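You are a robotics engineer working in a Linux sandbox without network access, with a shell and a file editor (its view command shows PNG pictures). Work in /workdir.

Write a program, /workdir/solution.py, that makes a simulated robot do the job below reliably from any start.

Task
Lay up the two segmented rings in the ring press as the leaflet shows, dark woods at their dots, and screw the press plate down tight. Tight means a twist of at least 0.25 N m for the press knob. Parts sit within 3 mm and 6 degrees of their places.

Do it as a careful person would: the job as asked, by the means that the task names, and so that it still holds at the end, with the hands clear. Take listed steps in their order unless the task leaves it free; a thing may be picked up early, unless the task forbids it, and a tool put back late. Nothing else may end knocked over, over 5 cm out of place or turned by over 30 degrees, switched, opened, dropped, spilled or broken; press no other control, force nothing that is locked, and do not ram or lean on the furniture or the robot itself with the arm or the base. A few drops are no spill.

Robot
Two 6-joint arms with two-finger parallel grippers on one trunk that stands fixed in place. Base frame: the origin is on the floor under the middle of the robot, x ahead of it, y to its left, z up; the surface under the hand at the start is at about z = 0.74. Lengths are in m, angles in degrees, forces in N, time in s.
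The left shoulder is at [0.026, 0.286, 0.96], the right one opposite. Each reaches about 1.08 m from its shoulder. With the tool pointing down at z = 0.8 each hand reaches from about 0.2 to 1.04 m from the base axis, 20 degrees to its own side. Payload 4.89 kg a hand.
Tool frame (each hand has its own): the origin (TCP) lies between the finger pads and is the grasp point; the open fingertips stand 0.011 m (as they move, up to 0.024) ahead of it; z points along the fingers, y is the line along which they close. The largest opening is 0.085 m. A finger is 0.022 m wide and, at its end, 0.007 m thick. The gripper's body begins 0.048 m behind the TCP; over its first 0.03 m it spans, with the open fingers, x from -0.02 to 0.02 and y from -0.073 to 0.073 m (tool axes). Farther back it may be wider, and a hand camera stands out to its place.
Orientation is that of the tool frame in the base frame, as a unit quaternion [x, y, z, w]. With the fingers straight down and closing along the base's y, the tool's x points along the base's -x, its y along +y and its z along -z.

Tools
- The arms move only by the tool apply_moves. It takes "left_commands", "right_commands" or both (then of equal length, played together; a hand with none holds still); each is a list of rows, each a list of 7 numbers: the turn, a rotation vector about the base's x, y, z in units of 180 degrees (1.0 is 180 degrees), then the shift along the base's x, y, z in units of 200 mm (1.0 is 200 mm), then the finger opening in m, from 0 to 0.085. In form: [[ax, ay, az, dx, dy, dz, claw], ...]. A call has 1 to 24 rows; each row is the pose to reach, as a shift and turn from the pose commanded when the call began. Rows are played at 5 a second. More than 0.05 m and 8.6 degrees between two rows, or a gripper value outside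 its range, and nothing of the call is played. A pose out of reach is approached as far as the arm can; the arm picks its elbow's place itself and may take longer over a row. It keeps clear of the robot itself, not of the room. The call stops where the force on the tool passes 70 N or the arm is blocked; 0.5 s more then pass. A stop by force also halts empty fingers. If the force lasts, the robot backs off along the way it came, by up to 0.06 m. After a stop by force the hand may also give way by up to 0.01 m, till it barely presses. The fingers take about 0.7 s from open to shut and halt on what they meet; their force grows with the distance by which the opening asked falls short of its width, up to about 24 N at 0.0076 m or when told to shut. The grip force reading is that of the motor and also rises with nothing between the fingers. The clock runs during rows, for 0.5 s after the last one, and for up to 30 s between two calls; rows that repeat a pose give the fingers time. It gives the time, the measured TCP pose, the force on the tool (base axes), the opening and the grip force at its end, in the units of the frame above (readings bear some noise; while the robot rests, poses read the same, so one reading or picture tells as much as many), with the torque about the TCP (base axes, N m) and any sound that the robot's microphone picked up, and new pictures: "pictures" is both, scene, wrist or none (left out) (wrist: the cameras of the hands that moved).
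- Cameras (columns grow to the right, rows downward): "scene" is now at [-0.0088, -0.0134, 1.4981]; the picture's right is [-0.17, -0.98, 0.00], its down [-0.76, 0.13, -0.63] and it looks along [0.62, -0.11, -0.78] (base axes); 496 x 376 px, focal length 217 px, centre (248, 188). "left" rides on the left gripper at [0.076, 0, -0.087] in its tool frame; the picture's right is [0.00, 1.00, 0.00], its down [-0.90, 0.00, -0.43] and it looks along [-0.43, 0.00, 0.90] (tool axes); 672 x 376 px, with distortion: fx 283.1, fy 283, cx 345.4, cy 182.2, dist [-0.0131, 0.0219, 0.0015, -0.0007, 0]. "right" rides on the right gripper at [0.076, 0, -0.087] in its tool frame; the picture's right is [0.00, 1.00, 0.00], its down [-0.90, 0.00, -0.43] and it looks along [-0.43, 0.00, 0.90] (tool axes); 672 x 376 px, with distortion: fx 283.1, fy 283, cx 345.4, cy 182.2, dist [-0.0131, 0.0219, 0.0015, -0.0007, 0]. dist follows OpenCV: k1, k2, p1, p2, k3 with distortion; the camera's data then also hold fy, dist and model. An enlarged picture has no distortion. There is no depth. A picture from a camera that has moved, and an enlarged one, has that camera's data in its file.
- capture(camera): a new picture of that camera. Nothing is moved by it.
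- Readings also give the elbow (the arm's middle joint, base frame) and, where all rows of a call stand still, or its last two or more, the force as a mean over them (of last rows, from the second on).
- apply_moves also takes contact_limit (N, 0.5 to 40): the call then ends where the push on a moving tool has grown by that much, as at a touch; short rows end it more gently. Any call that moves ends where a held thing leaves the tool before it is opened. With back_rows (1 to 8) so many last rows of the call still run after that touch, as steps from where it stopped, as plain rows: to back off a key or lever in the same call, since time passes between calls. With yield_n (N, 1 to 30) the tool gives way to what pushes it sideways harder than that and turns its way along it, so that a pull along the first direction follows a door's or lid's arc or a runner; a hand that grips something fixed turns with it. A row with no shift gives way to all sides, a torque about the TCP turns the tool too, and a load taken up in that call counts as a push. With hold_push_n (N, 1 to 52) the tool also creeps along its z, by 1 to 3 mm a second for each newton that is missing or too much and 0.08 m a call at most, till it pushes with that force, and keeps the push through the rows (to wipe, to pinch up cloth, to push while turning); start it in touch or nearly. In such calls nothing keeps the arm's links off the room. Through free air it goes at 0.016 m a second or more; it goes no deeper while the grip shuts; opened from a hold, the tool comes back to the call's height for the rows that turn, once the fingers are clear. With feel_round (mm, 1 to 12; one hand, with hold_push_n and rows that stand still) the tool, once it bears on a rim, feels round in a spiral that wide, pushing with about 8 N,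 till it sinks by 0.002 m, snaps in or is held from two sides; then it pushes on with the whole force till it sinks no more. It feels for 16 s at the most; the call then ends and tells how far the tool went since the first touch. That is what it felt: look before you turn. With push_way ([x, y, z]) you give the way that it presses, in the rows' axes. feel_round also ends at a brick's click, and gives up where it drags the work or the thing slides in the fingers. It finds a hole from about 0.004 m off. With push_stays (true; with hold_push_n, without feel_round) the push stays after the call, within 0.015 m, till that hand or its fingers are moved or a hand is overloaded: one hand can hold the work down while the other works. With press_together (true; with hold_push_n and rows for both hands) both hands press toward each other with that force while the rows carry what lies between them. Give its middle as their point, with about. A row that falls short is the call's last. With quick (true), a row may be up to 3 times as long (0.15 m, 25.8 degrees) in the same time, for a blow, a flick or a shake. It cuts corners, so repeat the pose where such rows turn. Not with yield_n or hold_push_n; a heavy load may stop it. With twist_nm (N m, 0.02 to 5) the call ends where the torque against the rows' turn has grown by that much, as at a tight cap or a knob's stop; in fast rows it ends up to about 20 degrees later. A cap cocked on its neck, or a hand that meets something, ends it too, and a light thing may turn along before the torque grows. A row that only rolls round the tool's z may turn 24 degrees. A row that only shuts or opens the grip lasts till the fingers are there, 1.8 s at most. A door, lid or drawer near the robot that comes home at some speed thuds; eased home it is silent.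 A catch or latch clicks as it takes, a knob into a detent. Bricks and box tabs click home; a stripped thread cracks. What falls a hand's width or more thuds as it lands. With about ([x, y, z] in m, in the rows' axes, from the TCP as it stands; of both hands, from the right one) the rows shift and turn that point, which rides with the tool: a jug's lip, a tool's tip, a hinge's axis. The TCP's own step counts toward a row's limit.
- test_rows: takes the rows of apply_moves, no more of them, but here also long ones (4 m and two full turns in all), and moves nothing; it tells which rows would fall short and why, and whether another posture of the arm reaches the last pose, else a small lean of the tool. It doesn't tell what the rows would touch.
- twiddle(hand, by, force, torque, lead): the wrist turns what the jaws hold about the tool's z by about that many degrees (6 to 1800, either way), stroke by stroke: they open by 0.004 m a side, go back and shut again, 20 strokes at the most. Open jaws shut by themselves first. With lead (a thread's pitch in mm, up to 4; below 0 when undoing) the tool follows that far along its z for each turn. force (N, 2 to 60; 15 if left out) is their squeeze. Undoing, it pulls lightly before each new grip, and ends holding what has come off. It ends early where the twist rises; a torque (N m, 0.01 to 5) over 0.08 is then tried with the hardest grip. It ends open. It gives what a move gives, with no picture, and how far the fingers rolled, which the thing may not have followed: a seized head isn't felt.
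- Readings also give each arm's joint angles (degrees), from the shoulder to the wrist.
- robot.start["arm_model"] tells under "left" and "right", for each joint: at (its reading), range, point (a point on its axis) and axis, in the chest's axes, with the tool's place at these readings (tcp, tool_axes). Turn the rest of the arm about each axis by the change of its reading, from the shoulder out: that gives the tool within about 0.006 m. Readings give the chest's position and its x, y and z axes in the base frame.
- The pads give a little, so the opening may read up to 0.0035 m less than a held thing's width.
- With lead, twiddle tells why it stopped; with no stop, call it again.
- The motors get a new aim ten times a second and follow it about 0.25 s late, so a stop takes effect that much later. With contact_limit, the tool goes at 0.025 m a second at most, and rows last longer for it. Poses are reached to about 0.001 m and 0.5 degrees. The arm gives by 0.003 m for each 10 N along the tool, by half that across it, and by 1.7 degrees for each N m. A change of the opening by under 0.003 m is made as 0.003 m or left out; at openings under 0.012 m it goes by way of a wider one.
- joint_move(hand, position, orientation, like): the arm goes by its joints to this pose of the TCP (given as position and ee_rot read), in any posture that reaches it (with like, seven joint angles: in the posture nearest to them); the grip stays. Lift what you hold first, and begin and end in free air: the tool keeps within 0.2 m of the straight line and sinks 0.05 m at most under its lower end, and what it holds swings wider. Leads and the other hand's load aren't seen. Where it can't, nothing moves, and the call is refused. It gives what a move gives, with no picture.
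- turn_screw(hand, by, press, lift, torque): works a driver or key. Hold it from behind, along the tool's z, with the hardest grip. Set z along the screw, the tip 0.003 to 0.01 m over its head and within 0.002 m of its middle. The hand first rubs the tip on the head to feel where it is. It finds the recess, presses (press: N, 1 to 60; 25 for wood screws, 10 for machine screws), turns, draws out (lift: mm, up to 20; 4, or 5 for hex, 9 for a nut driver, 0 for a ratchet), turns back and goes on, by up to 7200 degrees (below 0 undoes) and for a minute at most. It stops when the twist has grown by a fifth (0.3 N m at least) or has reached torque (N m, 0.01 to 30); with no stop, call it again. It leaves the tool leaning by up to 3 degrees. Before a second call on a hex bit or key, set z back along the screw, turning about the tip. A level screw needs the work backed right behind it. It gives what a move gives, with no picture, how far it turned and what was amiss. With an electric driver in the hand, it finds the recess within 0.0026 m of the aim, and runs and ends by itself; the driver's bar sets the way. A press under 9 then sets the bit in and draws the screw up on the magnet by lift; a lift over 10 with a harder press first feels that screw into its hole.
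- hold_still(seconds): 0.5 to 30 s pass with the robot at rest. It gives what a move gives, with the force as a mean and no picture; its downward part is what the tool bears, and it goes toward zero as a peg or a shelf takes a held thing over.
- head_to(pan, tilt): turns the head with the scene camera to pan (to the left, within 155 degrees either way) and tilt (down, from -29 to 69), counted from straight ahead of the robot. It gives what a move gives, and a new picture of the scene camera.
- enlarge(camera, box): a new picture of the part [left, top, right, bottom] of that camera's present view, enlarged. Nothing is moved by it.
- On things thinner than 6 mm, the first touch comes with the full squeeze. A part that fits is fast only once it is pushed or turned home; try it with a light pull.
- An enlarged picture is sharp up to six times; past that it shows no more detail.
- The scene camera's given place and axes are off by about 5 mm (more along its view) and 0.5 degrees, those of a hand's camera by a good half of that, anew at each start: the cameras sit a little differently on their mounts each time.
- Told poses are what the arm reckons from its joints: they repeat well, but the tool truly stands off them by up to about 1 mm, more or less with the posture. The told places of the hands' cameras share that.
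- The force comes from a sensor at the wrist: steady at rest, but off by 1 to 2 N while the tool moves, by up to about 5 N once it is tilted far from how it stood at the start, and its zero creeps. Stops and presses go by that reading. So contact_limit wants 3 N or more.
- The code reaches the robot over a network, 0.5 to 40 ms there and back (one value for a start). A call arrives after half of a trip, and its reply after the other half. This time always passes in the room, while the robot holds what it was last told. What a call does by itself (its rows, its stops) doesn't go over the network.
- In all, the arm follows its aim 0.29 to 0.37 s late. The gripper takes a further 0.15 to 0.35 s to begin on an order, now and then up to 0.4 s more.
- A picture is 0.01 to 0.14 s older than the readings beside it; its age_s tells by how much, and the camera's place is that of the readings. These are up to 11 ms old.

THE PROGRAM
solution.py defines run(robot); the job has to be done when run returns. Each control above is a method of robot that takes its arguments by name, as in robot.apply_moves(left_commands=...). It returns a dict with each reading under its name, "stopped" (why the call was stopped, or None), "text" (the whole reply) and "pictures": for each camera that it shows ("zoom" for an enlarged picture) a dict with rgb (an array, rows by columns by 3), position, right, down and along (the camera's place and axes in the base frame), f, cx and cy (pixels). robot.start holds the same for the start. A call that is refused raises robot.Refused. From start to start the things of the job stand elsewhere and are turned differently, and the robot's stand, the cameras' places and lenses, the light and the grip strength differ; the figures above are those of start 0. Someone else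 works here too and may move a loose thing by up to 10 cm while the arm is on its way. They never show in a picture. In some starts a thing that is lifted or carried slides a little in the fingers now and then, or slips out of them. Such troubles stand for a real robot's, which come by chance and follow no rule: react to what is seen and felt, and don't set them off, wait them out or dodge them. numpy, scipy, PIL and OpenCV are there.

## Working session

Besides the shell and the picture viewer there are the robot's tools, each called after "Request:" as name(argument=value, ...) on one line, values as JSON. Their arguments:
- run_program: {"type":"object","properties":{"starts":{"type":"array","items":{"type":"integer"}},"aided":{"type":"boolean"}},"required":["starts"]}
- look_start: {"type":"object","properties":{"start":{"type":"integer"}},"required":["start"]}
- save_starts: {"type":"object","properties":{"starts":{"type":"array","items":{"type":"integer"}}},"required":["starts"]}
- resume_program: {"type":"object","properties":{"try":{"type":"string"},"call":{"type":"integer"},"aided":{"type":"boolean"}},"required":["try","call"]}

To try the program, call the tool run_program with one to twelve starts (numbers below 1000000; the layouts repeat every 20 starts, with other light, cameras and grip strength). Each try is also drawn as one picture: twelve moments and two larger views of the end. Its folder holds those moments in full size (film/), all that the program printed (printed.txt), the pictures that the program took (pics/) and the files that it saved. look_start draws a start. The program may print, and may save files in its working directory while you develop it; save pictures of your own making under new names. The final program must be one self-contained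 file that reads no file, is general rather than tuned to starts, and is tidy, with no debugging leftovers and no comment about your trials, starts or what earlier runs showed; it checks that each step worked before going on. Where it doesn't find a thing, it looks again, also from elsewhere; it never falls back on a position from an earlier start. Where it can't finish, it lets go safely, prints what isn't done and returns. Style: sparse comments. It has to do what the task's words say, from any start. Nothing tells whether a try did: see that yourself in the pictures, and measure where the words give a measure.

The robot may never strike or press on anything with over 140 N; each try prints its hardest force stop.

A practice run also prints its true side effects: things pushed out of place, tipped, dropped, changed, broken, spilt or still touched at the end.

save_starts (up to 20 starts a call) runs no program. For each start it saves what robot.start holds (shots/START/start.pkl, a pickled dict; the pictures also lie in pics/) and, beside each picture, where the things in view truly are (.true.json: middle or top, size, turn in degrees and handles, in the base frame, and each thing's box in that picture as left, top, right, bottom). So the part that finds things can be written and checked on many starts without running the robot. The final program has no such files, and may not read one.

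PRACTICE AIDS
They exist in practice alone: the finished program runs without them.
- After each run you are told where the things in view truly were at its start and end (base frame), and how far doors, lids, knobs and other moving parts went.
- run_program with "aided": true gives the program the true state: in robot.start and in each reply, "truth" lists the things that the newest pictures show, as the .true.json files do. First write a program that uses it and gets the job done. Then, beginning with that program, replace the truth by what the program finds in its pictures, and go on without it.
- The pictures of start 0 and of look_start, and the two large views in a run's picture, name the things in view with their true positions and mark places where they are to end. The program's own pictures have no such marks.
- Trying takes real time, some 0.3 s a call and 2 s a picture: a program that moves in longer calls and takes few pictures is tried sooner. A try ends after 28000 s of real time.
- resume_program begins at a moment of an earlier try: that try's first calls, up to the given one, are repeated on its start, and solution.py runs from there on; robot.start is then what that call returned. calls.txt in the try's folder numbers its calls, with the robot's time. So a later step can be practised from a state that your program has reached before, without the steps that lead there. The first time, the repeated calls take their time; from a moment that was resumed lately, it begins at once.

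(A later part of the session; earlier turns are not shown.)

```bash
cd /workdir; cat src/10_head.py src/20_arm.py src/30_shot.py
```

```text
"""Lay up two segmented rings in the ring press and screw the press plate down."""
import itertools
from contextlib import suppress
from dataclasses import dataclass, field
from functools import cached_property, lru_cache

import cv2
import numpy as np
from scipy import ndimage
from scipy.optimize import least_squares, linear_sum_assignment
from scipy.spatial import ConvexHull, distance
from scipy.spatial.transform import Rotation as Rot

UP = np.array([0.0, 0.0, 1.0])
TABLE_GUESS = 0.74

# Sizes of the press and the parts, in m.
BASE_HALF, BASE_H = 0.100, 0.018
FENCE_IN, FENCE_TOP_IN, FENCE_OUT, FENCE_H = 0.063, 0.0644, 0.070, 0.006
DOT_R, BROWN_DOT_AT, PURPLE_DOT_AT = 0.007, 0.0833, 0.0883
ROD_R, ROD_H, PITCH_MM = 0.004, 0.087, 1.25
SEG_W, SEG_H = 0.026, 0.020
SEG_LENGTH = {"walnut": 0.051, "maple": 0.051, "purpleheart": 0.056, "cherry": 0.056}
PLATE_R, PLATE_H, HUB_R, HUB_TOP = 0.070, 0.012, 0.018, 0.030
WASHER_R, WASHER_H, BORE_R = 0.014, 0.008, 0.0044
KNOB_R, KNOB_LOBE, KNOB_ACROSS, KNOB_H = 0.021, 0.0018, 0.0415, 0.0265
NECK_R, NECK_H = 0.011, 0.0155
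HEIGHT = {**dict.fromkeys(SEG_LENGTH, SEG_H), "plate": HUB_TOP, "washer": WASHER_H, "knob": KNOB_H}

# wood: (ring, angle of its first place from a brown dot, radius of a segment's middle)
LAYUP = {
    "walnut": (0, 0.0, 0.0493),
    "maple": (0, 45.0, 0.0493),
    "purpleheart": (1, 22.5, 0.0555),
    "cherry": (1, 67.5, 0.0555),
}


class Setback(Exception):
    """A step did not work, but may be tried again."""


class Trouble(Exception):
    """The job cannot go on."""


def rot_z(degrees):
    c, s = np.cos(np.radians(degrees)), np.sin(np.radians(degrees))
    return np.array([[c, -s, 0], [s, c, 0], [0, 0, 1]])


def rot_y(degrees):
    c, s = np.cos(np.radians(degrees)), np.sin(np.radians(degrees))
    return np.array([[c, 0, s], [0, 1, 0], [-s, 0, c]])


def rot_x(degrees):
    c, s = np.cos(np.radians(degrees)), np.sin(np.radians(degrees))
    return np.array([[1, 0, 0], [0, c, -s], [0, s, c]])


def heading(degrees):
    return rot_z(degrees)[:, 0]


def bearing(v):
    return np.degrees(np.arctan2(v[1], v[0]))


def wrap(degrees, period=360.0):
    return (degrees + period / 2) % period - period / 2


def flat_distance(a, b):
    return np.hypot(a[0] - b[0], a[1] - b[1])


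def ring_of(radius, count, start=0.0):
    a = np.radians(start) + np.arange(count) * 2 * np.pi / count
    return np.c_[radius * np.cos(a), radius * np.sin(a), np.zeros(count)]


def box(x, y, z):
    return np.array(list(itertools.product(x, y, z)))


def prism(outline, low, high):
    return np.vstack([outline + low * UP, outline + high * UP])

# ---------------------------------------------------------------- hands

LENS = np.array([0.076, 0.0, -0.087])
LENS_TILT = 25.6
WIDE = 0.085
BALL = np.vstack([ring_of(1, 16), ring_of(0.87, 12) - 0.5 * UP, ring_of(0.5, 8) - 0.87 * UP, [-UP]])


@dataclass(frozen=True)
class Pose:
    """A TCP pose. A positive lean lifts the camera's side of the hand; yaw counts whole turns."""
    at: np.ndarray
    yaw: float = 0.0
    lean: float = 0.0
    roll: float = 0.0

    @cached_property
    def axes(self):
        return rot_z(self.yaw) @ rot_y(180 + self.lean) @ rot_x(self.roll)

    @property
    def angles(self):
        return np.array([self.yaw, self.lean, self.roll])

    def moved(self, shift=0.0, yaw=0.0):
        return Pose(self.at + shift, self.yaw + yaw, self.lean, self.roll)

    def level(self, z):
        return self.moved((z - self.at[2]) * UP)

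    def backed(self, by):
        """The pose as far up as it gets without a move across the pads."""
        up = UP - self.axes[2, 1] * self.axes[:, 1]
        return self.moved(by * up / np.linalg.norm(up))

    def toward(self, other, share):
        return Pose(self.at + share * (other.at - self.at), *(self.angles + share * (other.angles - self.angles)))

    def steps_to(self, other, stride):
        yaw, lean, roll = np.abs(other.angles - self.angles)
        count = max(np.linalg.norm(other.at - self.at) / stride, np.hypot(yaw + roll, lean) / 8)
        count = int(np.ceil(count - 1e-6))
        return [self.toward(other, (i + 1) / count) for i in range(count)]


def pose_with(point, target, *angles):
    """The pose that brings a point of the tool frame to the target."""
    return Pose(target - Pose(target, *angles).axes @ point, *angles)


def angles_of(axes, near):
    """The yaw nearest to near, the lean and the roll of a hand with these axes."""
    yaw = near + wrap(bearing(-axes[:, 0]) - near)
    lean = np.degrees(np.arcsin(np.clip(axes[2, 0], -1, 1)))
    return yaw, lean, bearing((axes[:, 1] @ Pose(UP, yaw, lean).axes)[1:])


def looking_at(point, away, yaw, lean, aside=0.0):
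    """The pose from which the hand's camera has a point just above the fingers, or so many degrees aside."""
    sight = rot_y(8 - LENS_TILT) @ [0, np.sin(np.radians(aside)), np.cos(np.radians(aside))]
    return pose_with(LENS + away * sight, point, yaw, lean)


def tip_reach(opening):
    return np.sqrt(0.0575 ** 2 - (opening / 2 - 0.0055) ** 2) - 0.0329


def finger_solids(opening):
    """Convex pieces of both fingers and the palm, as corners in the tool frame."""
    h, tip = opening / 2, tip_reach(opening)
    one = [
        box((-0.011, 0.011), (h, h + 0.0075), (tip - 0.038, tip)),
        box((-0.0075, 0.0075), (h, h + 0.0135), (tip - 0.040, tip - 0.006)),
        box((-0.0145, 0.0145), (h + 0.001, h + 0.033), (tip - 0.058, tip - 0.040)),
        np.vstack([box((-0.0135, 0.0135), (h + 0.019, h + 0.033), [tip - 0.052]),
                   box((-0.0135, 0.0135), (0.045, 0.071), [-0.085])]),
        np.vstack([box((-0.0195, 0.0195), (h + 0.001, h + 0.016), [tip - 0.046]),
                   box((-0.0195, 0.0195), (0.005, 0.021), [-0.080])]),
    ]
    palm = np.vstack([box((-0.014, 0.014), (-0.020, 0.020), [-0.050]),
                      box((-0.014, 0.014), (-0.044, 0.044), [-0.085])])
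    return one + [solid * [1, -1, 1] for solid in one] + [palm]


WRIST_SOLIDS = [
    prism(ring_of(0.043, 8), -0.200, -0.090),
    box((0.064, 0.103), (-0.030, 0.030), (-0.116, -0.077)),
    box((-0.057, -0.033), (-0.015, 0.015), (-0.117, -0.074)),
]


def edge_points(solids, spacing):
    """Points along all lines between the corners of each solid."""
    points = [np.linspace(a, b, 2 + int(np.linalg.norm(a - b) / spacing))
              for solid in solids for a, b in itertools.combinations(solid, 2)]
    points = np.vstack(points)
    return points[np.unique(np.round(points / spacing * 2), axis=0, return_index=True)[1]]


@lru_cache(maxsize=None)
def hand_points(opening):
    return np.vstack([edge_points(finger_solids(opening), 0.005), edge_points(WRIST_SOLIDS, 0.015)])


class Arm:
    UPPER_AND_FORE, WRIST_ASIDE, WRIST_AHEAD, WRIST_TO_TCP = 0.817, 0.127, 0.100, 0.242

    def __init__(self, robot, side):
        start = robot.start
        self.robot, self.side = robot, side
        self.sign = 1 if side == "left" else -1
        self.shoulder = np.add(start["chest position"], start["arm_model"][side]["point"][0])
        self.home = Pose(np.array([0.42, 0.45 * self.sign, 1.10]))
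        self.mount = np.zeros(6)
        self.grip = WIDE
        self.read(start)
        self.aim_at, self.aim_axes = self.at, self.axes
        self.pose = self.measured()

    def read(self, reply):
        self.reply = reply
        self.at = np.array(reply[self.side + "_position"])
        self.axes = Rot.from_quat(reply[self.side + "_ee_rot"]).as_matrix()
        self.opening = reply[self.side + "_opening"]
        self.twist = reply[self.side + "_torque"][2]
        self.joints = reply[self.side + "_joint angles"]

    def measured(self):
        return Pose(self.at, *angles_of(self.axes, self.sign * (self.joints[6] - self.joints[0])))

    def wrist(self, pose):
        """The wrist's three corners from the hand back, and the bearing of the arm."""
        along = pose.axes[:, 2]
        first = pose.at - self.WRIST_TO_TCP * along
        out = max(flat_distance(first, self.shoulder), 0.2)
        swing = bearing(first - self.shoulder) + self.sign * np.degrees(np.arcsin(self.WRIST_ASIDE / out))
        aside = heading(swing + 90)
        ahead = np.array([-along[2] * aside[1], along[2] * aside[0], along[0] * aside[1] - along[1] * aside[0]])
        second = first - self.WRIST_AHEAD * ahead / np.linalg.norm(ahead)
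        return first, second, second + self.sign * self.WRIST_ASIDE * aside, swing

    def slack(self, pose):
        """How well the pose lies within the arm's reach and its wrist's range; below 0 it does not."""
        first, second, third, swing = self.wrist(pose)
        span = np.linalg.norm(third - self.shoulder)
        roll = -bearing((first - second) @ pose.axes * [-1, 1, 1])
        roll = pose.yaw - swing + wrap(roll - pose.yaw + swing)
        return min(self.UPPER_AND_FORE - 0.008 - span, span - 0.22, (171 - abs(roll)) * 0.003,
                   self.sign * pose.at[1] + 0.25)

    def unwound(self, pose):
        """The same pose with the whole turns that suit the wrist."""
        swing = self.wrist(pose)[3]
        return pose.moved(yaw=swing + wrap(pose.yaw - swing) - pose.yaw)

    def body(self, pose, opening):
        """Points on the hand and the wrist's housings."""
        first, second, third, _ = self.wrist(pose)
        knuckles = np.array([pose.at - 0.19 * pose.axes[:, 2], first, first + 0.2 * (first - second),
                             second, (second + third) / 2, third])
        return np.vstack([hand_points(round(opening, 3)) @ pose.axes.T + pose.at,
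                          (knuckles[:, None] + 0.056 * BALL).reshape(-1, 3)])

    def go(self, *poses, grip=None, stride=0.04, settle=0, **options):
        """Play a path through the poses. Returns whether it ran to its end."""
        if grip is not None:
            self.grip = min(grip, WIDE)
        path = []
        for start, end in zip((self.pose,) + poses, poses):
            path += start.steps_to(end, stride)
        path = path or [self.pose]
        path += path[-1:] * settle
        for first in range(0, len(path), 20):
            if not self.play(path[first:first + 20], options):
                return False
        return True

    def play(self, path, options):
        rows = [[*Rot.from_matrix(pose.axes @ self.aim_axes.T).as_rotvec() / np.pi,
                 *(pose.at - self.aim_at) / 0.2, self.grip] for pose in path]
        commands = {self.side + "_commands": np.array(rows).tolist()}
        self.read(self.robot.apply_moves(**commands, **options))
        end = path[-1]
        miss = Rot.from_matrix(self.axes @ end.axes.T)
        arrived = np.linalg.norm(self.at - end.at) < 0.004 and np.degrees(miss.magnitude()) < 2
        if self.reply["stopped"] or not arrived:
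            self.resync()
            return False
        # The commanded pose is not reported, so its estimate is drawn gently to the readings.
        self.pose = end
        self.aim_at = end.at + 0.2 * (self.at - end.at)
        self.aim_axes = Rot.from_rotvec(0.2 * miss.as_rotvec()).as_matrix() @ end.axes
        return True

    def resync(self):
        self.aim_at, self.aim_axes, self.pose = self.at, self.axes, self.measured()

    def shot(self):
        shot = Shot(self.robot.capture(camera=self.side)["pictures"][self.side], self.mount)
        shot.cover([self.at + solid @ self.axes.T for solid in finger_solids(self.opening)], 0.002)
        return shot


# ---------------------------------------------------------------- pictures

TO_TONES = np.float32([[1, -1, 0], [0, 1, -1], [1 / 3, 1 / 3, 1 / 3]])
DARK, GLARE = 4, 250


class Shot:
    """A picture with its camera; mount is the camera's error on its bracket (shift, turn)."""

    def __init__(self, picture, mount=np.zeros(6)):
        self.rgb = cv2.GaussianBlur(np.asarray(picture["rgb"], np.float32), (0, 0), 0.8)
        self.size = np.array(self.rgb.shape[1::-1])
        self.focal = np.array([picture["f"], picture.get("fy", picture["f"])])
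        self.centre = np.array([picture["cx"], picture["cy"]]) - 0.5
        self.distortion = picture.get("dist")
        self.told_at = np.array(picture["position"])
        self.told_axes = Rot.from_matrix(np.c_[picture["right"], picture["down"], picture["along"]]).as_matrix()
        self.covered = np.zeros(self.rgb.shape[:2], np.uint8)
        self.remount(mount)

    def remount(self, mount):
        self.at = self.told_at + self.told_axes @ mount[:3]
        self.axes = self.told_axes @ Rot.from_rotvec(mount[3:]).as_matrix()

    def project(self, points):
        local = (points - self.at) @ self.axes
        xy = np.clip(local[..., :2] / np.maximum(local[..., 2:], 0.01), -4, 4)
        if self.distortion is not None:
            k1, k2, p1, p2, k3 = self.distortion
            x, y = xy[..., 0], xy[..., 1]
            r = np.minimum(x * x + y * y, 2.5)
            gain = 1 + r * (k1 + r * (k2 + r * k3))
            xy = np.stack([x * gain + 2 * p1 * x * y + p2 * (r + 2 * x * x),
                           y * gain + 2 * p2 * x * y + p1 * (r + 2 * y * y)], -1)
        return xy * self.focal + self.centre

    def on_level(self, uv, z):
        """About where a pixel's ray meets the level z; the lens's distortion is left out."""
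        ray = self.axes @ np.append((uv - self.centre) / self.focal, 1)
        return self.at + ray * (z - self.at[2]) / min(ray[2], -0.05)

    def pixels_per_metre(self, point):
        return self.focal[0] / max((point - self.at) @ self.axes[:, 2], 0.02)

    def stencil(self, solids, margin=0.0):
        mask = np.zeros_like(self.covered)
        for solid in solids:
            hull = cv2.convexHull(np.round(self.project(solid) * 8).astype(np.int32))
            cv2.fillConvexPoly(mask, hull, 1, shift=3)
            if margin:
                width = int(2 * margin * self.pixels_per_metre(solid.mean(0))) + 1
                cv2.polylines(mask, [hull], True, 1, width, shift=3)
        return mask

    def cover(self, solids, margin):
        self.covered |= self.stencil(solids, margin)

    @staticmethod
    def sample(image, uv):
        flat = uv.reshape(-1, uv.shape[-2], 2).astype(np.float32)
        values = cv2.remap(image, flat[..., 0], flat[..., 1], cv2.INTER_LINEAR, borderMode=cv2.BORDER_REPLICATE)
        return values.reshape(uv.shape[:-1] + image.shape[2:])

    def sees(self, uv, mask=None):
        inside = ((uv > 2) & (uv < self.size - 3)).all(-1)
        covered = self.covered if mask is None else self.covered | mask
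        return inside & (self.sample(covered, uv) == 0)

    @cached_property
    def tones(self):
        """Redness, yellowness and lightness of each pixel."""
        return np.log(self.rgb + DARK) @ TO_TONES.T

    def grey(self, table_points, mask=None):
        """The table's tone: the commonest greyish one at these points."""
        uv = self.project(table_points)
        seen = self.sample(self.tones, uv)[self.sees(uv, mask)]
        if len(seen) < 30:
            seen = self.tones[::16, ::16].reshape(-1, 3)
        alike = distance.cdist(seen[:, :2], seen[:, :2]) < 0.04
        grey = seen[(alike.sum(1) * np.exp(-(seen[:, :2] ** 2).sum(1) / 0.25 ** 2)).argmax()]
        for _ in range(2):
            grey = np.median(seen[np.linalg.norm(seen[:, :2] - grey[:2], axis=1) < 0.06], 0)
        return grey

    def grain(self):
        """The cosine and sine of twice the angle of each pixel's gradient, fading where that is weak."""
        down, right = np.gradient(np.sqrt(self.rgb), axis=(0, 1))
        xx, yy, xy = ((a * b).sum(2) for a, b in ((right, right), (down, down), (right, down)))
        return np.dstack([xx - yy, 2 * xy]) / (xx + yy + 0.2 ** 2)[..., None]

    def nearest_edges(self, uv, normals, reach):
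        """Offsets along the normals to the clearest edges within reach pixels, and their contrast."""
        along = np.arange(-reach - 1.5, reach + 1.51, 0.5)
        profile = self.sample(np.sqrt(self.rgb), uv[:, None] + normals[:, None] * along[:, None])
        contrast = np.linalg.norm(profile[:, 4:] - profile[:, :-4], axis=2)
        along = along[2:-2]
        middle = contrast[:, 1:-1]
        peaks = (middle >= contrast[:, :-2]) & (middle >= contrast[:, 2:])
        best = (peaks * np.sqrt(middle) * np.exp(-(along[1:-1] / reach) ** 2)).argmax(1)
        rows = np.arange(len(uv))
        before, top, after = (contrast[rows, best + k] for k in range(3))
        fine = np.clip(0.5 * (before - after) / (before - 2 * top + after - 1e-6), -1, 1)
        return along[best + 1] + 0.5 * fine, top * peaks[rows, best]


def table_grid(middle, half_x, half_y, z, cell):
    x, y = np.meshgrid(np.arange(-half_x, half_x, cell), np.arange(-half_y, half_y, cell), indexing="ij")
    return np.dstack([x + middle[0], y + middle[1], np.full_like(x, z)])


def circle_edges(middle, radius, count=20):
    """Edges are arrays of points, each with a second point a little way along the edge."""
    return np.stack([ring_of(radius, count), ring_of(radius, count, 1.0)], 1) + middle


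def line_edges(a, b, count=8):
    shares = np.linspace(0.1, 0.9, count)[:, None, None] + np.array([[0.0], [0.01]])
    return a + shares * (b - a)


def fit_edges(views, start, spread, reaches):
    """Fit parameters so that model edges fall on picture edges.

    views: (shot, mask, edges) each, with edges(parameters) giving the model's edges for that shot.
    spread: how far each parameter may be expected from its start. reaches: search widths in pixels.
    Returns the parameters and, for each view, which edge points were seen and which were met.
    """
    start, spread = np.array(start, float), np.array(spread, float)
    x = start.copy()
    for reach in reaches:
        slopes, gaps, weights, report = [], [], [], []
        for shot, mask, edges in views:
            trials = [shot.project(edges(x + nudge)[:, 0]) for nudge in np.diag(spread * 1e-2)]
            ends = shot.project(edges(x))
            uv, tangents = ends[:, 0], ends[:, 1] - ends[:, 0]
            normals = tangents[:, ::-1] * [1, -1] / (np.linalg.norm(tangents, axis=1, keepdims=True) + 1e-9)
            gap, contrast = shot.nearest_edges(uv, normals, reach)
            seen = shot.sees(uv, mask)
            slopes.append(np.array([((t - uv) * normals).sum(1) * 1e2 for t in trials]).T)
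            gaps.append(gap)
            weights.append(seen * np.clip((contrast - 0.12) / 0.6, 0, 1))
            report.append((seen, seen & (contrast > 0.2) & (np.abs(gap) < 1.0)))
        slope, gap, weight = np.vstack(slopes), np.concatenate(gaps), np.concatenate(weights)
        step = np.zeros(len(x))
        for softness in (0.6, 0.3, 0.15, 0.15):
            w = weight / (1 + ((gap - slope @ step) / max(0.4, softness * reach)) ** 2)
            step = np.linalg.solve(slope.T @ (slope * w[:, None]) + np.eye(len(x)),
                                   slope.T @ (w * gap) - (x - start) / spread)
        x += step * spread
    return x, report


# ---------------------------------------------------------------- the press

def octagon(apothem, yaw):
    return ring_of(apothem / np.cos(np.pi / 8), 8, yaw + 22.5)


def press_edges(x):
    """Edges of the dots and the fence; x is the middle of the base's top and the angle of a brown dot."""
    middle, yaw = x[:3], x[3]
    dots = np.vstack([ring_of(BROWN_DOT_AT, 4, yaw), ring_of(PURPLE_DOT_AT, 4, yaw + 22.5)]) + middle
    edges = [circle_edges(dot, DOT_R, 16) for dot in dots]
    for apothem in (FENCE_OUT, FENCE_TOP_IN):
        corners = octagon(apothem, yaw) + middle + FENCE_H * UP
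        edges += [line_edges(corners[i - 1], corners[i], 6) for i in range(8)]
    return np.vstack(edges)


def spot_press(shot):
    """The best match of the empty press in a picture: its score and pose."""
    cell, z = 0.0025, TABLE_GUESS + BASE_H
    grid = table_grid((0.68, 0.0), 0.45, 0.55, z, cell)
    uv = shot.project(grid)
    tones = shot.sample(shot.tones - shot.grey(grid[::10, ::10]), uv) * shot.sees(uv)[..., None]
    wood = (np.clip(tones[..., 1], -0.2, 0.35) * (tones[..., 2] > -0.35)).astype(np.float32)
    patch = table_grid((0, 0), 0.115, 0.115, 0.0, cell)
    best = (-1.0, None)
    for yaw in range(-45, 45, 3):
        local = patch @ rot_z(yaw)
        model = (np.abs(local).max(2) < BASE_HALF).astype(np.float32)
        apothem = (local @ ring_of(1, 8).T).max(2)
        model[(apothem > FENCE_IN) & (apothem < FENCE_OUT)] = 0.3
        for dot in np.vstack([ring_of(BROWN_DOT_AT, 4), ring_of(PURPLE_DOT_AT, 4, 22.5)]):
            model[np.linalg.norm(local - dot, axis=2) < DOT_R] = -0.3
        match = cv2.matchTemplate(wood, model, cv2.TM_CCOEFF_NORMED)
        match *= cv2.matchTemplate(wood, model, cv2.TM_CCOEFF) > 0.1 * model.var() * model.size
        i, j = np.unravel_index(match.argmax(), match.shape)
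        if match[i, j] > best[0]:
            best = (match[i, j], np.append(grid[i, j] - patch[0, 0], yaw))
    return best


def fit_press(shot, guess, spread, reaches, mask=None):
    """The press's pose as this picture shows it, and the share of its visible edges that were met."""
    pose, [(seen, met)] = fit_edges([(shot, mask, press_edges)], guess, spread, reaches)
    return pose, met.sum() / max(seen.sum(), 40)


def calibrate(close, far):
    """The press's pose and the camera's mounting error, from pictures at different turns and places of the hand."""
    sightings = []
    for shot in close:
        pose, score = fit_press(shot, spot_press(shot)[1], [0.01, 0.01, 0.005, 3], (10, 7, 5, 4, 3, 2, 2))
        if score > 0.7:
            sightings.append((shot, pose, shot.project(press_edges(pose)[::8, 0])))
    if len(sightings) < 3:
        return None, None, 0.0

    def edges_for(shot):
        def edges(x):
            shot.remount(x[4:])
            return press_edges(x[:4])
        return edges

    def misfit(x):
        gaps = [shot.project(edges_for(shot)(x)[::8, 0]) - uv for shot, _, uv in sightings]
        return np.append(gaps, x[4:] / spread[4:])

    spread = np.array([0.01, 0.01, 0.003, 3] + [0.003] * 3 + [0.005] * 3)
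    x = least_squares(misfit, np.append(sightings[0][1], np.zeros(6)), x_scale=spread, loss="soft_l1").x
    for shots in (close, close + far):
        x, report = fit_edges([(shot, None, edges_for(shot)) for shot in shots], x, spread, (4, 3, 2, 2))
    for shot in close + far:
        shot.remount(x[4:])
    seen, met = (sum(entry[k].sum() for entry in report[:len(close)]) for k in (0, 1))
    return x[:4], x[4:], met / max(seen, 200)
```

```bash
cd /workdir; cat src/40_parts.py src/50_bench.py
```

```text
# ---------------------------------------------------------------- the parts

# Tones of lit, shaded and glossy faces, counted from the table's.
PALETTE = {
    "table": [(0, 0, 0.2), (0, 0, -0.2), (0.01, 0.01, -0.6), (0.02, 0.02, -1.1)],
    "walnut": [(0.25, 0.21, -0.36), (0.19, 0.12, -0.86), (0.17, 0.13, -0.05)],
    "maple": [(0.09, 0.22, 0.52), (0.11, 0.21, -0.15), (0.11, 0.23, 0.35), (0.09, 0.22, 0.68)],
    "purpleheart": [(0.50, -0.31, -0.22), (0.34, -0.21, -0.78), (0.28, -0.17, 0.0)],
    "cherry": [(0.53, 0.40, -0.12), (0.46, 0.29, -0.63), (0.38, 0.27, 0.1)],
    "knob": [(0.95, 0.11, -0.45), (0.62, 0.06, -0.4)],
    "washer": [(0.03, 0.07, 0.55), (0.03, 0.07, 0.75)],
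    "plate": [(0.17, 0.34, 0.1), (0.18, 0.32, -0.4)],
}
LOOKALIKE = {"maple": "plate", "plate": "maple", "washer": "maple"}
REVERSIBLE = (*LAYUP, "washer")
LIKELY, SURE, BEYOND_DOUBT = 0.6, 0.67, 0.78
FIT_M, FIT_DEGREES, UPSIDE_DOWN = 0.0025, 5.0, 165


def name_pixels(shot, grey):
    """For each kind, the pixels that look most like it. In glare the pale kinds look alike."""
    unit = np.float32([0.06, 0.06, 0.25])
    tones, distances = cv2.GaussianBlur(shot.tones, (0, 0), 0.8) / unit, {}
    for kind, faces in PALETTE.items():
        shown = TO_TONES @ np.linalg.solve(TO_TONES, np.transpose(faces + grey)).clip(max=np.log(255 + DARK))
        distances[kind] = distance.cdist(shown.T / unit, tones.reshape(-1, 3)).min(0).reshape(tones.shape[:2])
    least = np.min(list(distances.values()), 0) + 0.5 * (shot.rgb.max(2) > GLARE)
    return {kind: far <= least for kind, far in distances.items()}


def trapezoid(wood):
    """A segment's outline; its x points to the long side."""
    long, half = SEG_LENGTH[wood] / 2, SEG_W / 2
    short = long - SEG_W * np.tan(np.pi / 8)
    return np.array([[half, -long, 0], [half, long, 0], [-half, short, 0], [-half, -short, 0]])


def star_edges():
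    a = np.arange(0, 2 * np.pi, np.pi / 24)[:, None] + [0, 0.01]
    r = KNOB_R + KNOB_LOBE * np.cos(6 * a)
    return np.dstack([r * np.cos(a), r * np.sin(a), 0 * a])


@dataclass(eq=False)
class Part:
    """A loose part; at is the middle of its underside."""
    kind: str
    at: np.ndarray
    axes: np.ndarray = field(default_factory=lambda: np.eye(3))
    score: float = 0.0

    @staticmethod
    def about(kind, middle, axes, score=0.0):
        """The part with this middle; a reversible one that is upside down counts as upright."""
        if axes[2, 2] < -0.5 and kind in REVERSIBLE:
            axes = axes * [1, -1, -1]
        return Part(kind, middle - HEIGHT[kind] / 2 * axes[:, 2], axes, score)

    @property
    def yaw(self):
        return bearing(self.axes[:, 0])

    @property
    def tilt(self):
        return np.degrees(np.arccos(np.clip(self.axes[2, 2], -1, 1)))

    @property
    def askew(self):
        return self.tilt > FIT_DEGREES

    @property
    def top(self):
        return np.vstack(self.solids())[:, 2].max()

    @property
    def bottom(self):
        return np.vstack(self.solids())[:, 2].min()

    @property
    def middle(self):
        return self.to_base(HEIGHT[self.kind] / 2 * UP)

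    def to_base(self, points):
        return points @ self.axes.T + self.at

    def moved(self, shift):
        return Part(self.kind, self.at + shift, self.axes, self.score)

    def within(self, hand):
        """The part as counted in the hand's frame."""
        return Part(self.kind, (self.at - hand.at) @ hand.axes, hand.axes.T @ self.axes, self.score)

    def held_by(self, hand):
        """A part that is counted in the hand's frame, in the base frame."""
        return Part(self.kind, hand.at + hand.axes @ self.at, hand.axes @ self.axes, self.score)

    def solids(self):
        if self.kind == "plate":
            own = [prism(ring_of(PLATE_R, 24), 0, PLATE_H), prism(ring_of(HUB_R, 12), PLATE_H, HUB_TOP)]
        elif self.kind == "washer":
            own = [prism(ring_of(WASHER_R, 16), 0, WASHER_H)]
        elif self.kind == "knob":
            own = [prism(ring_of(KNOB_R + KNOB_LOBE / 2, 12), NECK_H, KNOB_H),
                   prism(ring_of(NECK_R, 12), 0, NECK_H)]
        else:
            own = [prism(trapezoid(self.kind), 0, SEG_H)]
        return [self.to_base(solid) for solid in own]

    @cached_property
    def obstacles(self):
        return [Solid(corners, 0.0) for corners in self.solids()]

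    def edges(self, eye, top_only=False):
        """The part's edges that show from the eye, in its own frame."""
        eye = (eye - self.at) @ self.axes

        def near_side(edges):
            outward = np.cross(edges[:, 1] - edges[:, 0], UP)
            sight = eye - edges[:, 0]
            return edges[(outward * sight).sum(1) > 0.1 * np.linalg.norm(outward, axis=1) * np.linalg.norm(sight, axis=1)]

        def rims(outline, low, high):
            under, over = outline + low * UP, outline + high * UP
            return [under if eye[2] < low else near_side(under), over if eye[2] > high else near_side(over)]

        if self.kind == "plate":
            return np.vstack(rims(circle_edges(0, PLATE_R, 60), 0, PLATE_H)
                             + [circle_edges(HUB_TOP * UP, HUB_R, 30), circle_edges(HUB_TOP * UP, BORE_R, 10)])
        if self.kind == "washer":
            return np.vstack(rims(circle_edges(0, WASHER_R, 36), 0.0008, WASHER_H - 0.0007)
                             + [circle_edges((WASHER_H - 0.0007) * (eye[2] > 0) * UP, BORE_R, 12)])
        if self.kind == "knob":
            return np.vstack(rims(star_edges(), NECK_H, KNOB_H) + [circle_edges(0, NECK_R, 16)] * bool(eye[2] < 0))
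        corners = prism(trapezoid(self.kind), 0, SEG_H)
        faces = [(4, 5, 6, 7), (3, 2, 1, 0)] + [(i, (i + 1) % 4, (i + 1) % 4 + 4, i + 4) for i in range(4)]
        pairs = set()
        for face in faces[:1] if top_only else faces:
            a, b, c = corners[list(face[:3])]
            outward = np.cross(b - a, c - b)
            if top_only or outward @ (eye - a) > 0.06 * np.linalg.norm(outward) * np.linalg.norm(eye - a):
                pairs |= {tuple(sorted((face[i - 1], face[i]))) for i in range(4)}
        return np.vstack([line_edges(corners[i], corners[j], 4 if j - i == 4 else 10) for i, j in sorted(pairs)])

    def shifted(self, x):
        """The part moved by x[:3] and turned about its middle by the rotation vector x[3:], in degrees."""
        turn = Rot.from_rotvec(x[3:], degrees=True).as_matrix()
        return Part.about(self.kind, self.middle + x[:3], turn @ self.axes, self.score)

    def fallen_from(self, before):
        """A reversible part on its side, with the face as its top that most likely was so before it fell."""
        flipped = self.axes * [1, -1, -1]
        if self.kind in REVERSIBLE and self.tilt > 60 and (before.axes * (flipped - self.axes)).sum() > 0:
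            return Part.about(self.kind, self.middle, flipped, self.score)
        return self

    def fills(self, place):
        turn = wrap(self.yaw - place.yaw) if self.kind in LAYUP else 0
        return np.linalg.norm(self.middle - place.middle) < FIT_M and max(abs(turn), self.tilt) < FIT_DEGREES


def fit_part(views, guess, freedoms, reaches, top_only=False):
    """Fit a part to pictures, each with a mask of what hides it.

    Each row of freedoms is a likely change of its pose, as Part.shifted takes it.
    """
    def edges_for(shot):
        edges = part.edges(shot.at, top_only)
        return lambda v: guess.shifted(v @ freedoms).to_base(edges)

    freedoms = np.array(freedoms, float)
    part, x = guess, np.zeros(len(freedoms))
    for stage in (reaches[:-2], reaches[-2:]):
        x, report = fit_edges([(shot, mask, edges_for(shot)) for shot, mask in views], x, np.ones(len(x)), stage)
        part = guess.shifted(x @ freedoms)
    seen, met = (np.concatenate(column) for column in zip(*report))
    part.score = met.sum() / max(seen.sum(), 0.5 * len(seen))
    return part


def settle(views, guess, doubt, tilt=0, top_only=False):
    """Refine the pose of a part that may be off by about doubt; with no tilt it stays on its level."""
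    reach = max(3.0, doubt * views[0][0].pixels_per_metre(guess.at))
    reaches = (reach, 0.7 * reach, max(2.5, 0.4 * reach), 2, 2)
    freedoms = np.diag([doubt, doubt, doubt * bool(tilt), tilt, tilt, 8])
    return best_of(fit_part(views, guess.shifted(np.append([0, 0, 0], turn * guess.axes[:, 2])),
                            freedoms[freedoms.any(1)], reaches, top_only)
                   for turn in ((0, 20, -20) if guess.kind == "knob" else (0,)))


def best_of(parts):
    return max(parts, key=lambda part: part.score)


def outline_match(shot, own, kind, around, floor, ignore):
    """The pose near a point at which a part's silhouette best fills the pixels of its kind, and how well."""
    cell = 0.003 if kind == "plate" else 0.001 if kind == "washer" else 0.0015
    half = 32 * cell
    top = floor + HEIGHT[kind]
    grid = table_grid(around, half + 20 * cell, half + 20 * cell, top, cell)
    uv = shot.project(grid)
    alike = shot.sample(np.float32(own), uv)
    votes = ((2 * alike - 1) * shot.sees(uv, ignore)).astype(np.float32)
    best = (-1.0, None)
    for yaw in range(0, 360, 10) if kind in LAYUP else [0]:
        part = Part(kind, np.append(around[:2], floor), rot_z(yaw))
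        model = np.zeros((64, 64), np.uint8)
        for solid in part.solids():
            cast = shot.at + (solid - shot.at) * ((top - shot.at[2]) / (solid[:, 2:] - shot.at[2]))
            corners = ((cast[:, :2] - around[:2] + half) / cell)[:, ::-1]
            cv2.fillConvexPoly(model, cv2.convexHull(np.round(corners * 8).astype(np.int32)), 1, shift=3)
        halo = cv2.dilate(model, np.ones((7, 7), np.uint8)) - model
        if kind == "washer":
            radii = np.hypot(*(np.indices(model.shape) - 32)) * cell
            model = (radii > BORE_R + cell) & (radii < WASHER_R - cell)
        weights = (0.6 * model / model.sum() - 0.4 * halo / halo.sum()).astype(np.float32)
        match = cv2.matchTemplate(votes, weights, cv2.TM_CCORR)
        i, j = np.unravel_index(match.argmax(), match.shape)
        if match[i, j] > best[0]:
            best = (match[i, j], Part(kind, np.append(grid[i + 32, j + 32, :2], floor), rot_z(yaw)))
    return best


def find_parts(shot, own, kind, floor, ignore):
    """All parts of a kind that lie flat on the level floor and show well enough in the picture's pixels of that kind."""
    mask = np.uint8(own & (shot.covered == 0) & (ignore == 0))
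    mask = cv2.morphologyEx(mask, cv2.MORPH_OPEN, np.ones((3, 3), np.uint8))
    area = {"plate": 0.015, "washer": 0.00055, "knob": 0.0014}.get(kind, 0.0011)
    found = []
    for _ in range(12):
        count, blobs, stats, centres = cv2.connectedComponentsWithStats(mask)
        spots = [shot.on_level(centre, floor + HEIGHT[kind]) for centre in centres[1:]]
        sizes = [stats[i + 1, cv2.CC_STAT_AREA] / shot.pixels_per_metre(spot) ** 2 / area for i, spot in enumerate(spots)]
        fitting = [i for i, size in enumerate(sizes) if 0.3 < size < (7 if kind in LAYUP else 3)]
        if not fitting:
            break
        i = max(fitting, key=sizes.__getitem__)
        match, part = outline_match(shot, own, kind, spots[i], floor, ignore | shot.stencil(
            [solid for other in found for solid in other.solids()]))
        if match > 0.55:
            part = settle([(shot, ignore)], part, 0.004)
        if match > 0.55 and part.score > 0.45:
            part.score = (part.score + match) / 2
            found.append(part)
            mask &= 1 - shot.stencil(part.solids(), 0.003)
        else:
            mask[blobs == i + 1] = 0
    return found


class Hull:
    """A part's convex hull about its middle, for rating many poses at once."""

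    def __init__(self, kind):
        solids = Part.about(kind, np.zeros(3), np.eye(3)).solids()
        self.corners = np.vstack([solid[::len(solid) // 16 or 1] for solid in solids])
        self.size = np.linalg.norm(self.corners, axis=1).max()
        hull = ConvexHull(self.corners)
        self.planes = hull.equations
        self.sides = np.array([(i, j) for i, others in enumerate(hull.neighbors) for j in others
                               if i < j and self.planes[i, :3] @ self.planes[j, :3] < 0.999])
        self.edges = np.array([np.intersect1d(*hull.simplices[pair]) for pair in self.sides])
        self.sharp = self.planes[self.sides, :3].prod(1).sum(1) < 0.4

    def votes_within(self, running, uv, count=12):
        """The sum of the votes within each silhouette, from their running sums along the picture's rows."""
        top, height = uv[..., 1].min(1), np.ptp(uv[..., 1], axis=1)
        rows = top[:, None] + height[:, None] * np.float32((np.arange(count) + 0.5) / count)
        a, b = uv[:, self.edges[:, 0], None], uv[:, self.edges[:, 1], None]
        share = (rows[:, None] - a[..., 1]) / (b[..., 1] - a[..., 1] + 1e-6)
        columns = np.where((share >= 0) & (share <= 1), a[..., 0] + share * (b[..., 0] - a[..., 0]), np.nan)
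        left, right = (Shot.sample(running, np.dstack([end.reduce(columns, 1), rows])) for end in (np.fmin, np.fmax))
        return (right - left).mean(1) * height

    def edges_along(self, grain, uv, eyes):
        """For each pose, the length of its visible edges that runs with the picture's."""
        facing = (eyes @ self.planes[:, :3].T + self.planes[:, 3] > 0)[:, self.sides].sum(2)
        a, span = uv[:, self.edges[:, 0]], uv[:, self.edges[:, 1]] - uv[:, self.edges[:, 0]]
        met = np.mean([Shot.sample(grain, a + share * span) for share in (0.17, 0.5, 0.83)], 0)
        x, y = span[..., 0], span[..., 1]
        lengths = (met[..., 0] * (y * y - x * x) - met[..., 1] * 2 * x * y) / (np.hypot(x, y) + 1e-6)
        return (lengths * ((facing == 1) | (facing == 2) & self.sharp)).sum(1)

    def search(self, shots, votes, grains, start, floor):
        """Middles and axes near the start that best match the pictures' votes and edges, by a random search."""
        pixels = [float(self.size * shot.pixels_per_metre(start)) for shot in shots]
        sums = [np.cumsum(cv2.GaussianBlur(vote, (0, 0), 1.5), 1) for vote in votes]

        # Half of the seekers start on a face. Each one keeps the best of its tries, and the poorer ones drop out.
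        chance, seekers, tries = np.random.default_rng(0), 600, 10
        tilts = np.where(np.arange(seekers)[:, None] % 2, chance.normal(0, 2, (seekers, 3)),
                         chance.choice([0, 0, np.pi / 2, -np.pi / 2], (seekers, 1)) * [0, 1, 0])
        turns = (Rot.from_rotvec(chance.uniform(0, 2 * np.pi, (seekers, 1)) * UP) * Rot.from_rotvec(tilts)).as_matrix()
        middles = start + chance.normal(0, self.size / 5, (seekers, 3)) * [1, 1, 0]
        for spread in np.geomspace(1, 0.1, 16):
            count = tries * len(turns)
            noise = chance.normal(0, spread, (count, 6)) * (np.arange(count) % tries > 0)[:, None]
            turns = Rot.from_rotvec(0.2 * noise[:, 3:]).as_matrix() @ np.repeat(turns, tries, 0)
< truncated lines 299-309 >
...nt(0.85 * len(best))]]
            middles, turns = middles[best], turns[best]
        corners = self.corners @ turns.swapaxes(1, 2) + middles[:, None]
        unlike = []
        for i, own in enumerate(corners):
            if all(distance.cdist(own, corners[j]).min(1).max() > self.size / 6 for j in unlike):
                unlike.append(i)
        return [(middles[i], turns[i]) for i in unlike[:6]]


# ---------------------------------------------------------------- the bench

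ROOMY = 0.010
WORK_RADIUS = 0.52
LEVELS = np.arange(0.0, 0.1, 0.01)[:, None, None]
LOW_H, UPRIGHT_H, BOARD_H, BOARD_SLOPE = 0.045, 0.095, 0.29, 2.1


class Solid:
    """A convex obstacle and the berth that it is to be given."""

    def __init__(self, corners, berth):
        self.corners = corners
        self.planes = np.unique(ConvexHull(corners).equations.round(6), axis=0) - [0, 0, 0, berth]
        self.low, self.high = corners.min(0) - ROOMY - berth, corners.max(0) + ROOMY + berth

    def gap(self, points):
        near = points[((points > self.low) & (points < self.high)).all(1)]
        return (near @ self.planes[:, :3].T + self.planes[:, 3]).max(1).min(initial=ROOMY)


def bare_pixels(shot, tones):
    """The wide, even, grey stretches of a picture."""
    tones = cv2.GaussianBlur(tones, (0, 0), 1.5)
    slope = np.hypot(*np.gradient(tones[..., 2]))
    even = (np.hypot(tones[..., 0], tones[..., 1]) < 0.07) & (slope < 0.025) & (shot.covered == 0) & (shot.rgb.max(2) < GLARE)
    even = cv2.morphologyEx(even.astype(np.uint8), cv2.MORPH_OPEN, np.ones((5, 5), np.uint8))
    _, regions, stats, _ = cv2.connectedComponentsWithStats(even, connectivity=4)
    return even * (stats[:, cv2.CC_STAT_AREA] > 0.045 * even.size)[regions]


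class Bench:
    """What is known of the press, the parts and everything else on the table."""
    CELL = 0.005

    def __init__(self, press):
        self.press, self.centre, self.table = press, press[:3], press[2] - BASE_H
        square = box((-BASE_HALF, BASE_HALF), (-BASE_HALF, BASE_HALF), (-BASE_H, 0))
        inner, outer = octagon(FENCE_IN, press[3]), octagon(FENCE_OUT, press[3])
        self.base = Solid(square @ rot_z(press[3]).T + self.centre, 0.001)
        self.rod = Solid(prism(ring_of(ROD_R, 8), 0, ROD_H) + self.centre, 0.003)
        self.fence = [Solid(prism(np.vstack([inner[[i - 1, i]], outer[[i - 1, i]]]), 0, FENCE_H) + self.centre, 0.0)
                      for i in range(8)]
        self.places = [Part(wood, self.centre + radius * heading(angle) + ring * SEG_H * UP, rot_z(angle))
                       for wood, (ring, first, radius) in LAYUP.items()
                       for angle in press[3] + first + np.arange(0, 360, 90)]
        for kind, height in (("plate", 0), ("washer", HUB_TOP), ("knob", HUB_TOP + WASHER_H)):
            self.places.append(Part(kind, self.centre + (2 * SEG_H + height) * UP))
        self.laid = {}
        self.loose = []
        self.grid = table_grid(self.centre, 0.55, 0.70, self.table, self.CELL)
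        self.empty = np.zeros((len(LEVELS), *self.grid.shape[:2]), bool)
        self.strange, self.pale = (np.zeros(self.grid.shape[:2], bool) for _ in range(2))
        self.clutter = np.zeros(self.grid.shape[:2])
        self.on_table = np.ones(self.grid.shape[:2], bool)

    def open_places(self):
        """The empty places of the first step that is not finished."""
        empty = [place for place in self.places if place not in self.laid]
        return [place for place in empty if place.kind == empty[0].kind]

    def parts(self):
        return self.loose + list(self.laid.values())

    def lacks(self, kind):
        return sum(part.kind == kind for part in self.parts()) < sum(place.kind == kind for place in self.places)

    def strays(self):
        """The loose parts that do not lie flat on the table, the highest first."""
        return sorted((part for part in self.loose if part.askew or part.at[2] > self.table + 0.002),
                      key=lambda part: -part.top)

    def forget(self, part):
        self.loose = [other for other in self.loose if other is not part]

    def cells(self, points):
        index = np.round((points[..., :2] - self.grid[0, 0, :2]) / self.CELL).astype(int)
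        return tuple(np.moveaxis(np.clip(index, 0, np.subtract(self.clutter.shape, 1)), -1, 0))

    def room(self, points, but=None, clutter=True):
        """The least gap between the points and anything on the table, ROOMY at most."""
        heights = self.clutter[self.cells(points)] * clutter
        gap = (points[:, 2] - self.table - heights).min(initial=ROOMY)
        solids = [self.base, self.rod] + self.fence
        solids += [solid for part in self.parts() if part is not but for solid in part.obstacles]
        points = points[points[:, 2] < self.rod.high[2]]
        if len(points):
            low, high = points.min(0), points.max(0)
            lows, highs = np.array([(solid.low, solid.high) for solid in solids]).swapaxes(0, 1)
            for i in np.flatnonzero(((lows < high) & (highs > low)).all(1)):
                gap = min(gap, solids[i].gap(points))
        return gap

    def grey(self, shot):
        return shot.grey(self.grid[40:-40:4, 60:-60:4], self.outline(shot, self.laid.values(), 0.005))

    def outline(self, shot, parts, margin):
        """The pixels that the press and these parts take up."""
        solids = [self.base.corners, self.rod.corners] + [solid for part in parts for solid in part.solids()]
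        return shot.stencil(solids, margin)

    def hiding(self, shots, z):
        """Each picture with the pixels of what reaches above the level z."""
        higher = [solid for solid in self.solids() if solid[:, 2].max() > z + 0.003]
        return [(shot, shot.stencil(higher, 0.001)) for shot in shots]

    def offset(self, shot, also=()):
        """How far the press seems to stand from its charted place in this picture."""
        solids = [self.rod.corners] + [solid for part in [*self.parts(), *also] for solid in part.solids()]
        press, score = fit_press(shot, self.press, [0.002, 0.002, 0.0007, 0.3], (5, 4, 3, 2, 2), shot.stencil(solids, 0.002))
        return (press - self.press)[:3] * (score > 0.5)

    def observe(self, shot):
        """Bring the list of loose parts up to date. Returns those that this picture shows well."""
        named = name_pixels(shot, self.grey(shot))
        press = self.outline(shot, [*self.laid.values(), *self.strays()], 0.002)
        kinds = dict.fromkeys(place.kind for place in self.places if place not in self.laid)
        found = [part for kind in kinds for part in find_parts(shot, named[kind], kind, self.table, press)
                 if self.credible(part)]
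        clear = [part for part in found if part.score > SURE]
        for old in list(self.loose):
            uv = shot.project(old.to_base(ring_of(0.009, 12) + HEIGHT[old.kind] * UP))
            vanished = shot.sees(uv, press).all() and shot.sample(np.float32(named["table"]), uv).mean() > 0.8
            if vanished or any(flat_distance(old.at, part.at) < 0.022 for part in clear):
                self.loose.remove(old)
        self.loose += clear
        self.loose += [part for part in found if all(flat_distance(old.at, part.at) > 0.03 for old in self.loose)]
        return clear

    def solids(self):
        return [self.base.corners, self.rod.corners] + [solid for part in self.parts() for solid in part.solids()]

    def surface(self, points):
        """The points brought to the top of the table or of what is known to lie there."""
        tops = np.full_like(self.clutter, self.table, np.float32)
        for solid in sorted(self.solids(), key=lambda solid: solid[:, 2].max()):
            cv2.fillConvexPoly(tops, self.footprint(solid), solid[:, 2].max())
        return points * [1, 1, 0] + cv2.erode(tops, np.ones((3, 3)))[self.cells(points)][..., None] * UP

    def footprint(self, solid):
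        return cv2.convexHull(np.int32(self.cells(solid)[::-1]).T.copy())

    def footprints(self, parts):
        """The cells under the press and these parts."""
        taken = np.zeros(self.clutter.shape, np.uint8)
        for solid in [self.base.corners] + [solid for part in parts for solid in part.solids()]:
            cv2.fillConvexPoly(taken, self.footprint(solid), 1)
        return taken > 0

    def locate(self, shots, kind, near):
        """The best fit of a part, in any attitude, round about a point."""
        hull = Hull(kind)
        votes, grains = zip(*(self.evidence(shot, kind) for shot in shots))
        floor = self.surface(table_grid(near, 0.14, 0.14, 0, 0.004))
        spots = np.vstack([floor + share * HEIGHT[kind] * UP for share in (0.5, 1, 2)])
        odds = self.could_lie(spots, LOW_H) - 2 * np.linalg.norm((spots - near)[..., :2], axis=2)
        for shot, vote in zip(shots, votes):
            pixels = hull.size * shot.pixels_per_metre(near)
            blobs = cv2.GaussianBlur(vote, (0, 0), pixels / 4) - 0.5 * cv2.blur(vote, (int(3 * pixels),) * 2)
            odds += shot.sample(blobs, shot.project(spots)) / len(shots)
        fits = []
        for _ in range(3):
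            start = spots.reshape(-1, 3)[odds.argmax()]
            odds[np.linalg.norm(spots - start, axis=2) < 1.2 * hull.size] = -np.inf
            guesses = [Part.about(kind, *pose) for pose in hull.search(shots, votes, grains, start, self.table)]
            level = [Part(kind, self.surface(guesses[0].middle), rot_z(guesses[0].yaw))]
            level += [level[0].shifted([0, 0, 0, 180, 0, 0])] if kind == "knob" else []
            for guess in guesses + level:
                part = settle(self.hiding(shots, guess.middle[2]), guess, 0.004, tilt=8 * (guess not in level))
                inside = np.concatenate([vote[shot.stencil(part.solids()) > 0] for shot, vote in zip(shots, votes)])
                colour = inside.clip(0).sum() / max(np.abs(inside).sum(), 0.3 * len(inside), 1)
                gap = self.room(edge_points(part.solids(), 0.005), clutter=False)
                part.score = (3 * part.score + colour) / 4 - 25 * max(0, abs(gap) - 0.003) - 0.03 * part.askew
                fits.append(part)
            if best_of(fits).score > BEYOND_DOUBT:
                break
        return self.at_rest(best_of(fits))

    def evidence(self, shot, kind):
        """For each pixel, a vote from -1 to 1 for a part of this kind that is not known yet, and its grain."""
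        named, known = name_pixels(shot, self.grey(shot)), shot.stencil(self.solids()[1:], 0.001)
        similar = named[LOOKALIKE.get(kind, kind)] & (shot.stencil(self.solids(), 0.002) == 0)
        votes = 2 * np.max([named[kind], 0.8 * similar, 0.4 * known], 0) - 1
        twins = [solid for part in self.parts() if part.kind == kind for solid in part.solids()]
        votes[shot.stencil(twins + [self.rod.corners], 0.002) > 0] = -0.05
        if kind in ("maple", "plate"):
            votes[shot.stencil([self.base.corners], 0.002) > 0] *= 0.4
        open_view = np.pad(shot.covered[1:-1, 1:-1] == 0, 1)
        return np.float32(votes * open_view), shot.grain() * np.float32(open_view * (1 - 0.6 * known))[..., None]

    def at_rest(self, part):
        """The part levelled if it nearly is and put on the table if it nearly is; a tilted round one gets its y level."""
        if not part.askew:
            part = Part.about(part.kind, part.middle, rot_z(part.yaw), part.score)
        elif part.kind not in LAYUP and part.tilt < UPSIDE_DOWN:
            part = Part(part.kind, part.at, rot_z(bearing(part.axes[:, 2])) @ rot_y(part.tilt), part.score)
        return part.moved((self.table - part.bottom) * UP) if part.bottom < self.table + 0.003 else part

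    def enter(self, part):
        """Count a part as laid if it fills an empty place, and else as loose."""
        for place in self.places:
            if place.kind == part.kind != "knob" and place not in self.laid and part.fills(place):
                self.laid[place] = part
                return
        self.loose.append(part)

    def could_lie(self, points, clutter):
        cells, near = self.cells(points), np.linalg.norm((points - self.centre)[..., :2], axis=-1) < WORK_RADIUS
        return near & self.on_table[cells] & (self.clutter[cells] <= clutter)

    def credible(self, part):
        return self.could_lie(part.at, LOW_H * (part.score > BEYOND_DOUBT))

    def chart(self, shots=()):
        """Map what else stands on the table: pale boards that lean back, and upright things."""
        sure = [part for part in self.parts() if part.score > SURE]
        for shot in shots:
            tones, uv = shot.tones - self.grey(shot), shot.project(self.grid + LEVELS[..., None] * UP)
            self.empty |= shot.sees(uv) & (shot.sample(bare_pixels(shot, tones), uv) > 0)
            seen, tone = shot.sees(uv[0], self.outline(shot, sure, 0.008)), shot.sample(tones, uv[0])
            self.strange |= seen & ((np.linalg.norm(tone[..., :2], axis=2) > 0.07) | (np.abs(tone[..., 2]) > 0.3))
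            self.pale |= seen & (np.linalg.norm(tone[..., :2], axis=2) < 0.2) & (tone[..., 2] > -0.3)
        bare = self.empty[0]
        self.on_table = np.maximum.accumulate(bare, 0) & ndimage.grey_closing(bare.sum(0) * self.CELL > 0.15, 15)
        known = ndimage.maximum_filter(self.footprints(sure), 5)
        other = ndimage.grey_opening(self.strange & ~bare & self.on_table & ~known, 5)
        blobs = ndimage.label(other)[0]
        other &= (np.bincount(blobs.ravel()) * self.CELL ** 2 > 0.004)[blobs]
        board = cv2.blur(np.float32(other & self.pale), (19, 19)) > 0.35 * cv2.blur(np.float32(other), (19, 19))
        heights = np.zeros_like(self.clutter)
        for i in range(1, len(heights)):
            before = heights[i - 1]
            rising = np.where(board[i], np.minimum(before + BOARD_SLOPE * self.CELL, BOARD_H), np.maximum(before, UPRIGHT_H))
            heights[i] = np.where(other[i], rising, before * ~bare[i] * (before > UPRIGHT_H + 0.005))
        carved = (~self.empty * (LEVELS + 0.01)).max(0)
        self.clutter = ndimage.maximum_filter(np.where(heights == UPRIGHT_H, np.minimum(heights, carved), heights), 3)
        self.loose = [part for part in self.loose if self.credible(part)]

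    def openness(self, but):
        """For each cell, the distance to the table's edge or to anything on it but one part."""
        taken = self.footprints([part for part in self.parts() if part is not but])
        return ndimage.distance_transform_edt(self.on_table & (self.clutter == 0) & ~taken, self.CELL)

    def free_spots(self, part):
        """Spots in front of the press with room all round for the part, the nearest first."""
        roomy = self.openness(part) > (0.10 if part.kind == "plate" else 0.07)
        spots = self.grid[::4, ::4][roomy[::4, ::4]]
        spots = spots[(spots[:, 0] > 0.40) & (spots[:, 0] < self.centre[0])]
        return sorted(spots, key=lambda spot: flat_distance(spot, part.at) + 2 * abs(spot[1]))
```

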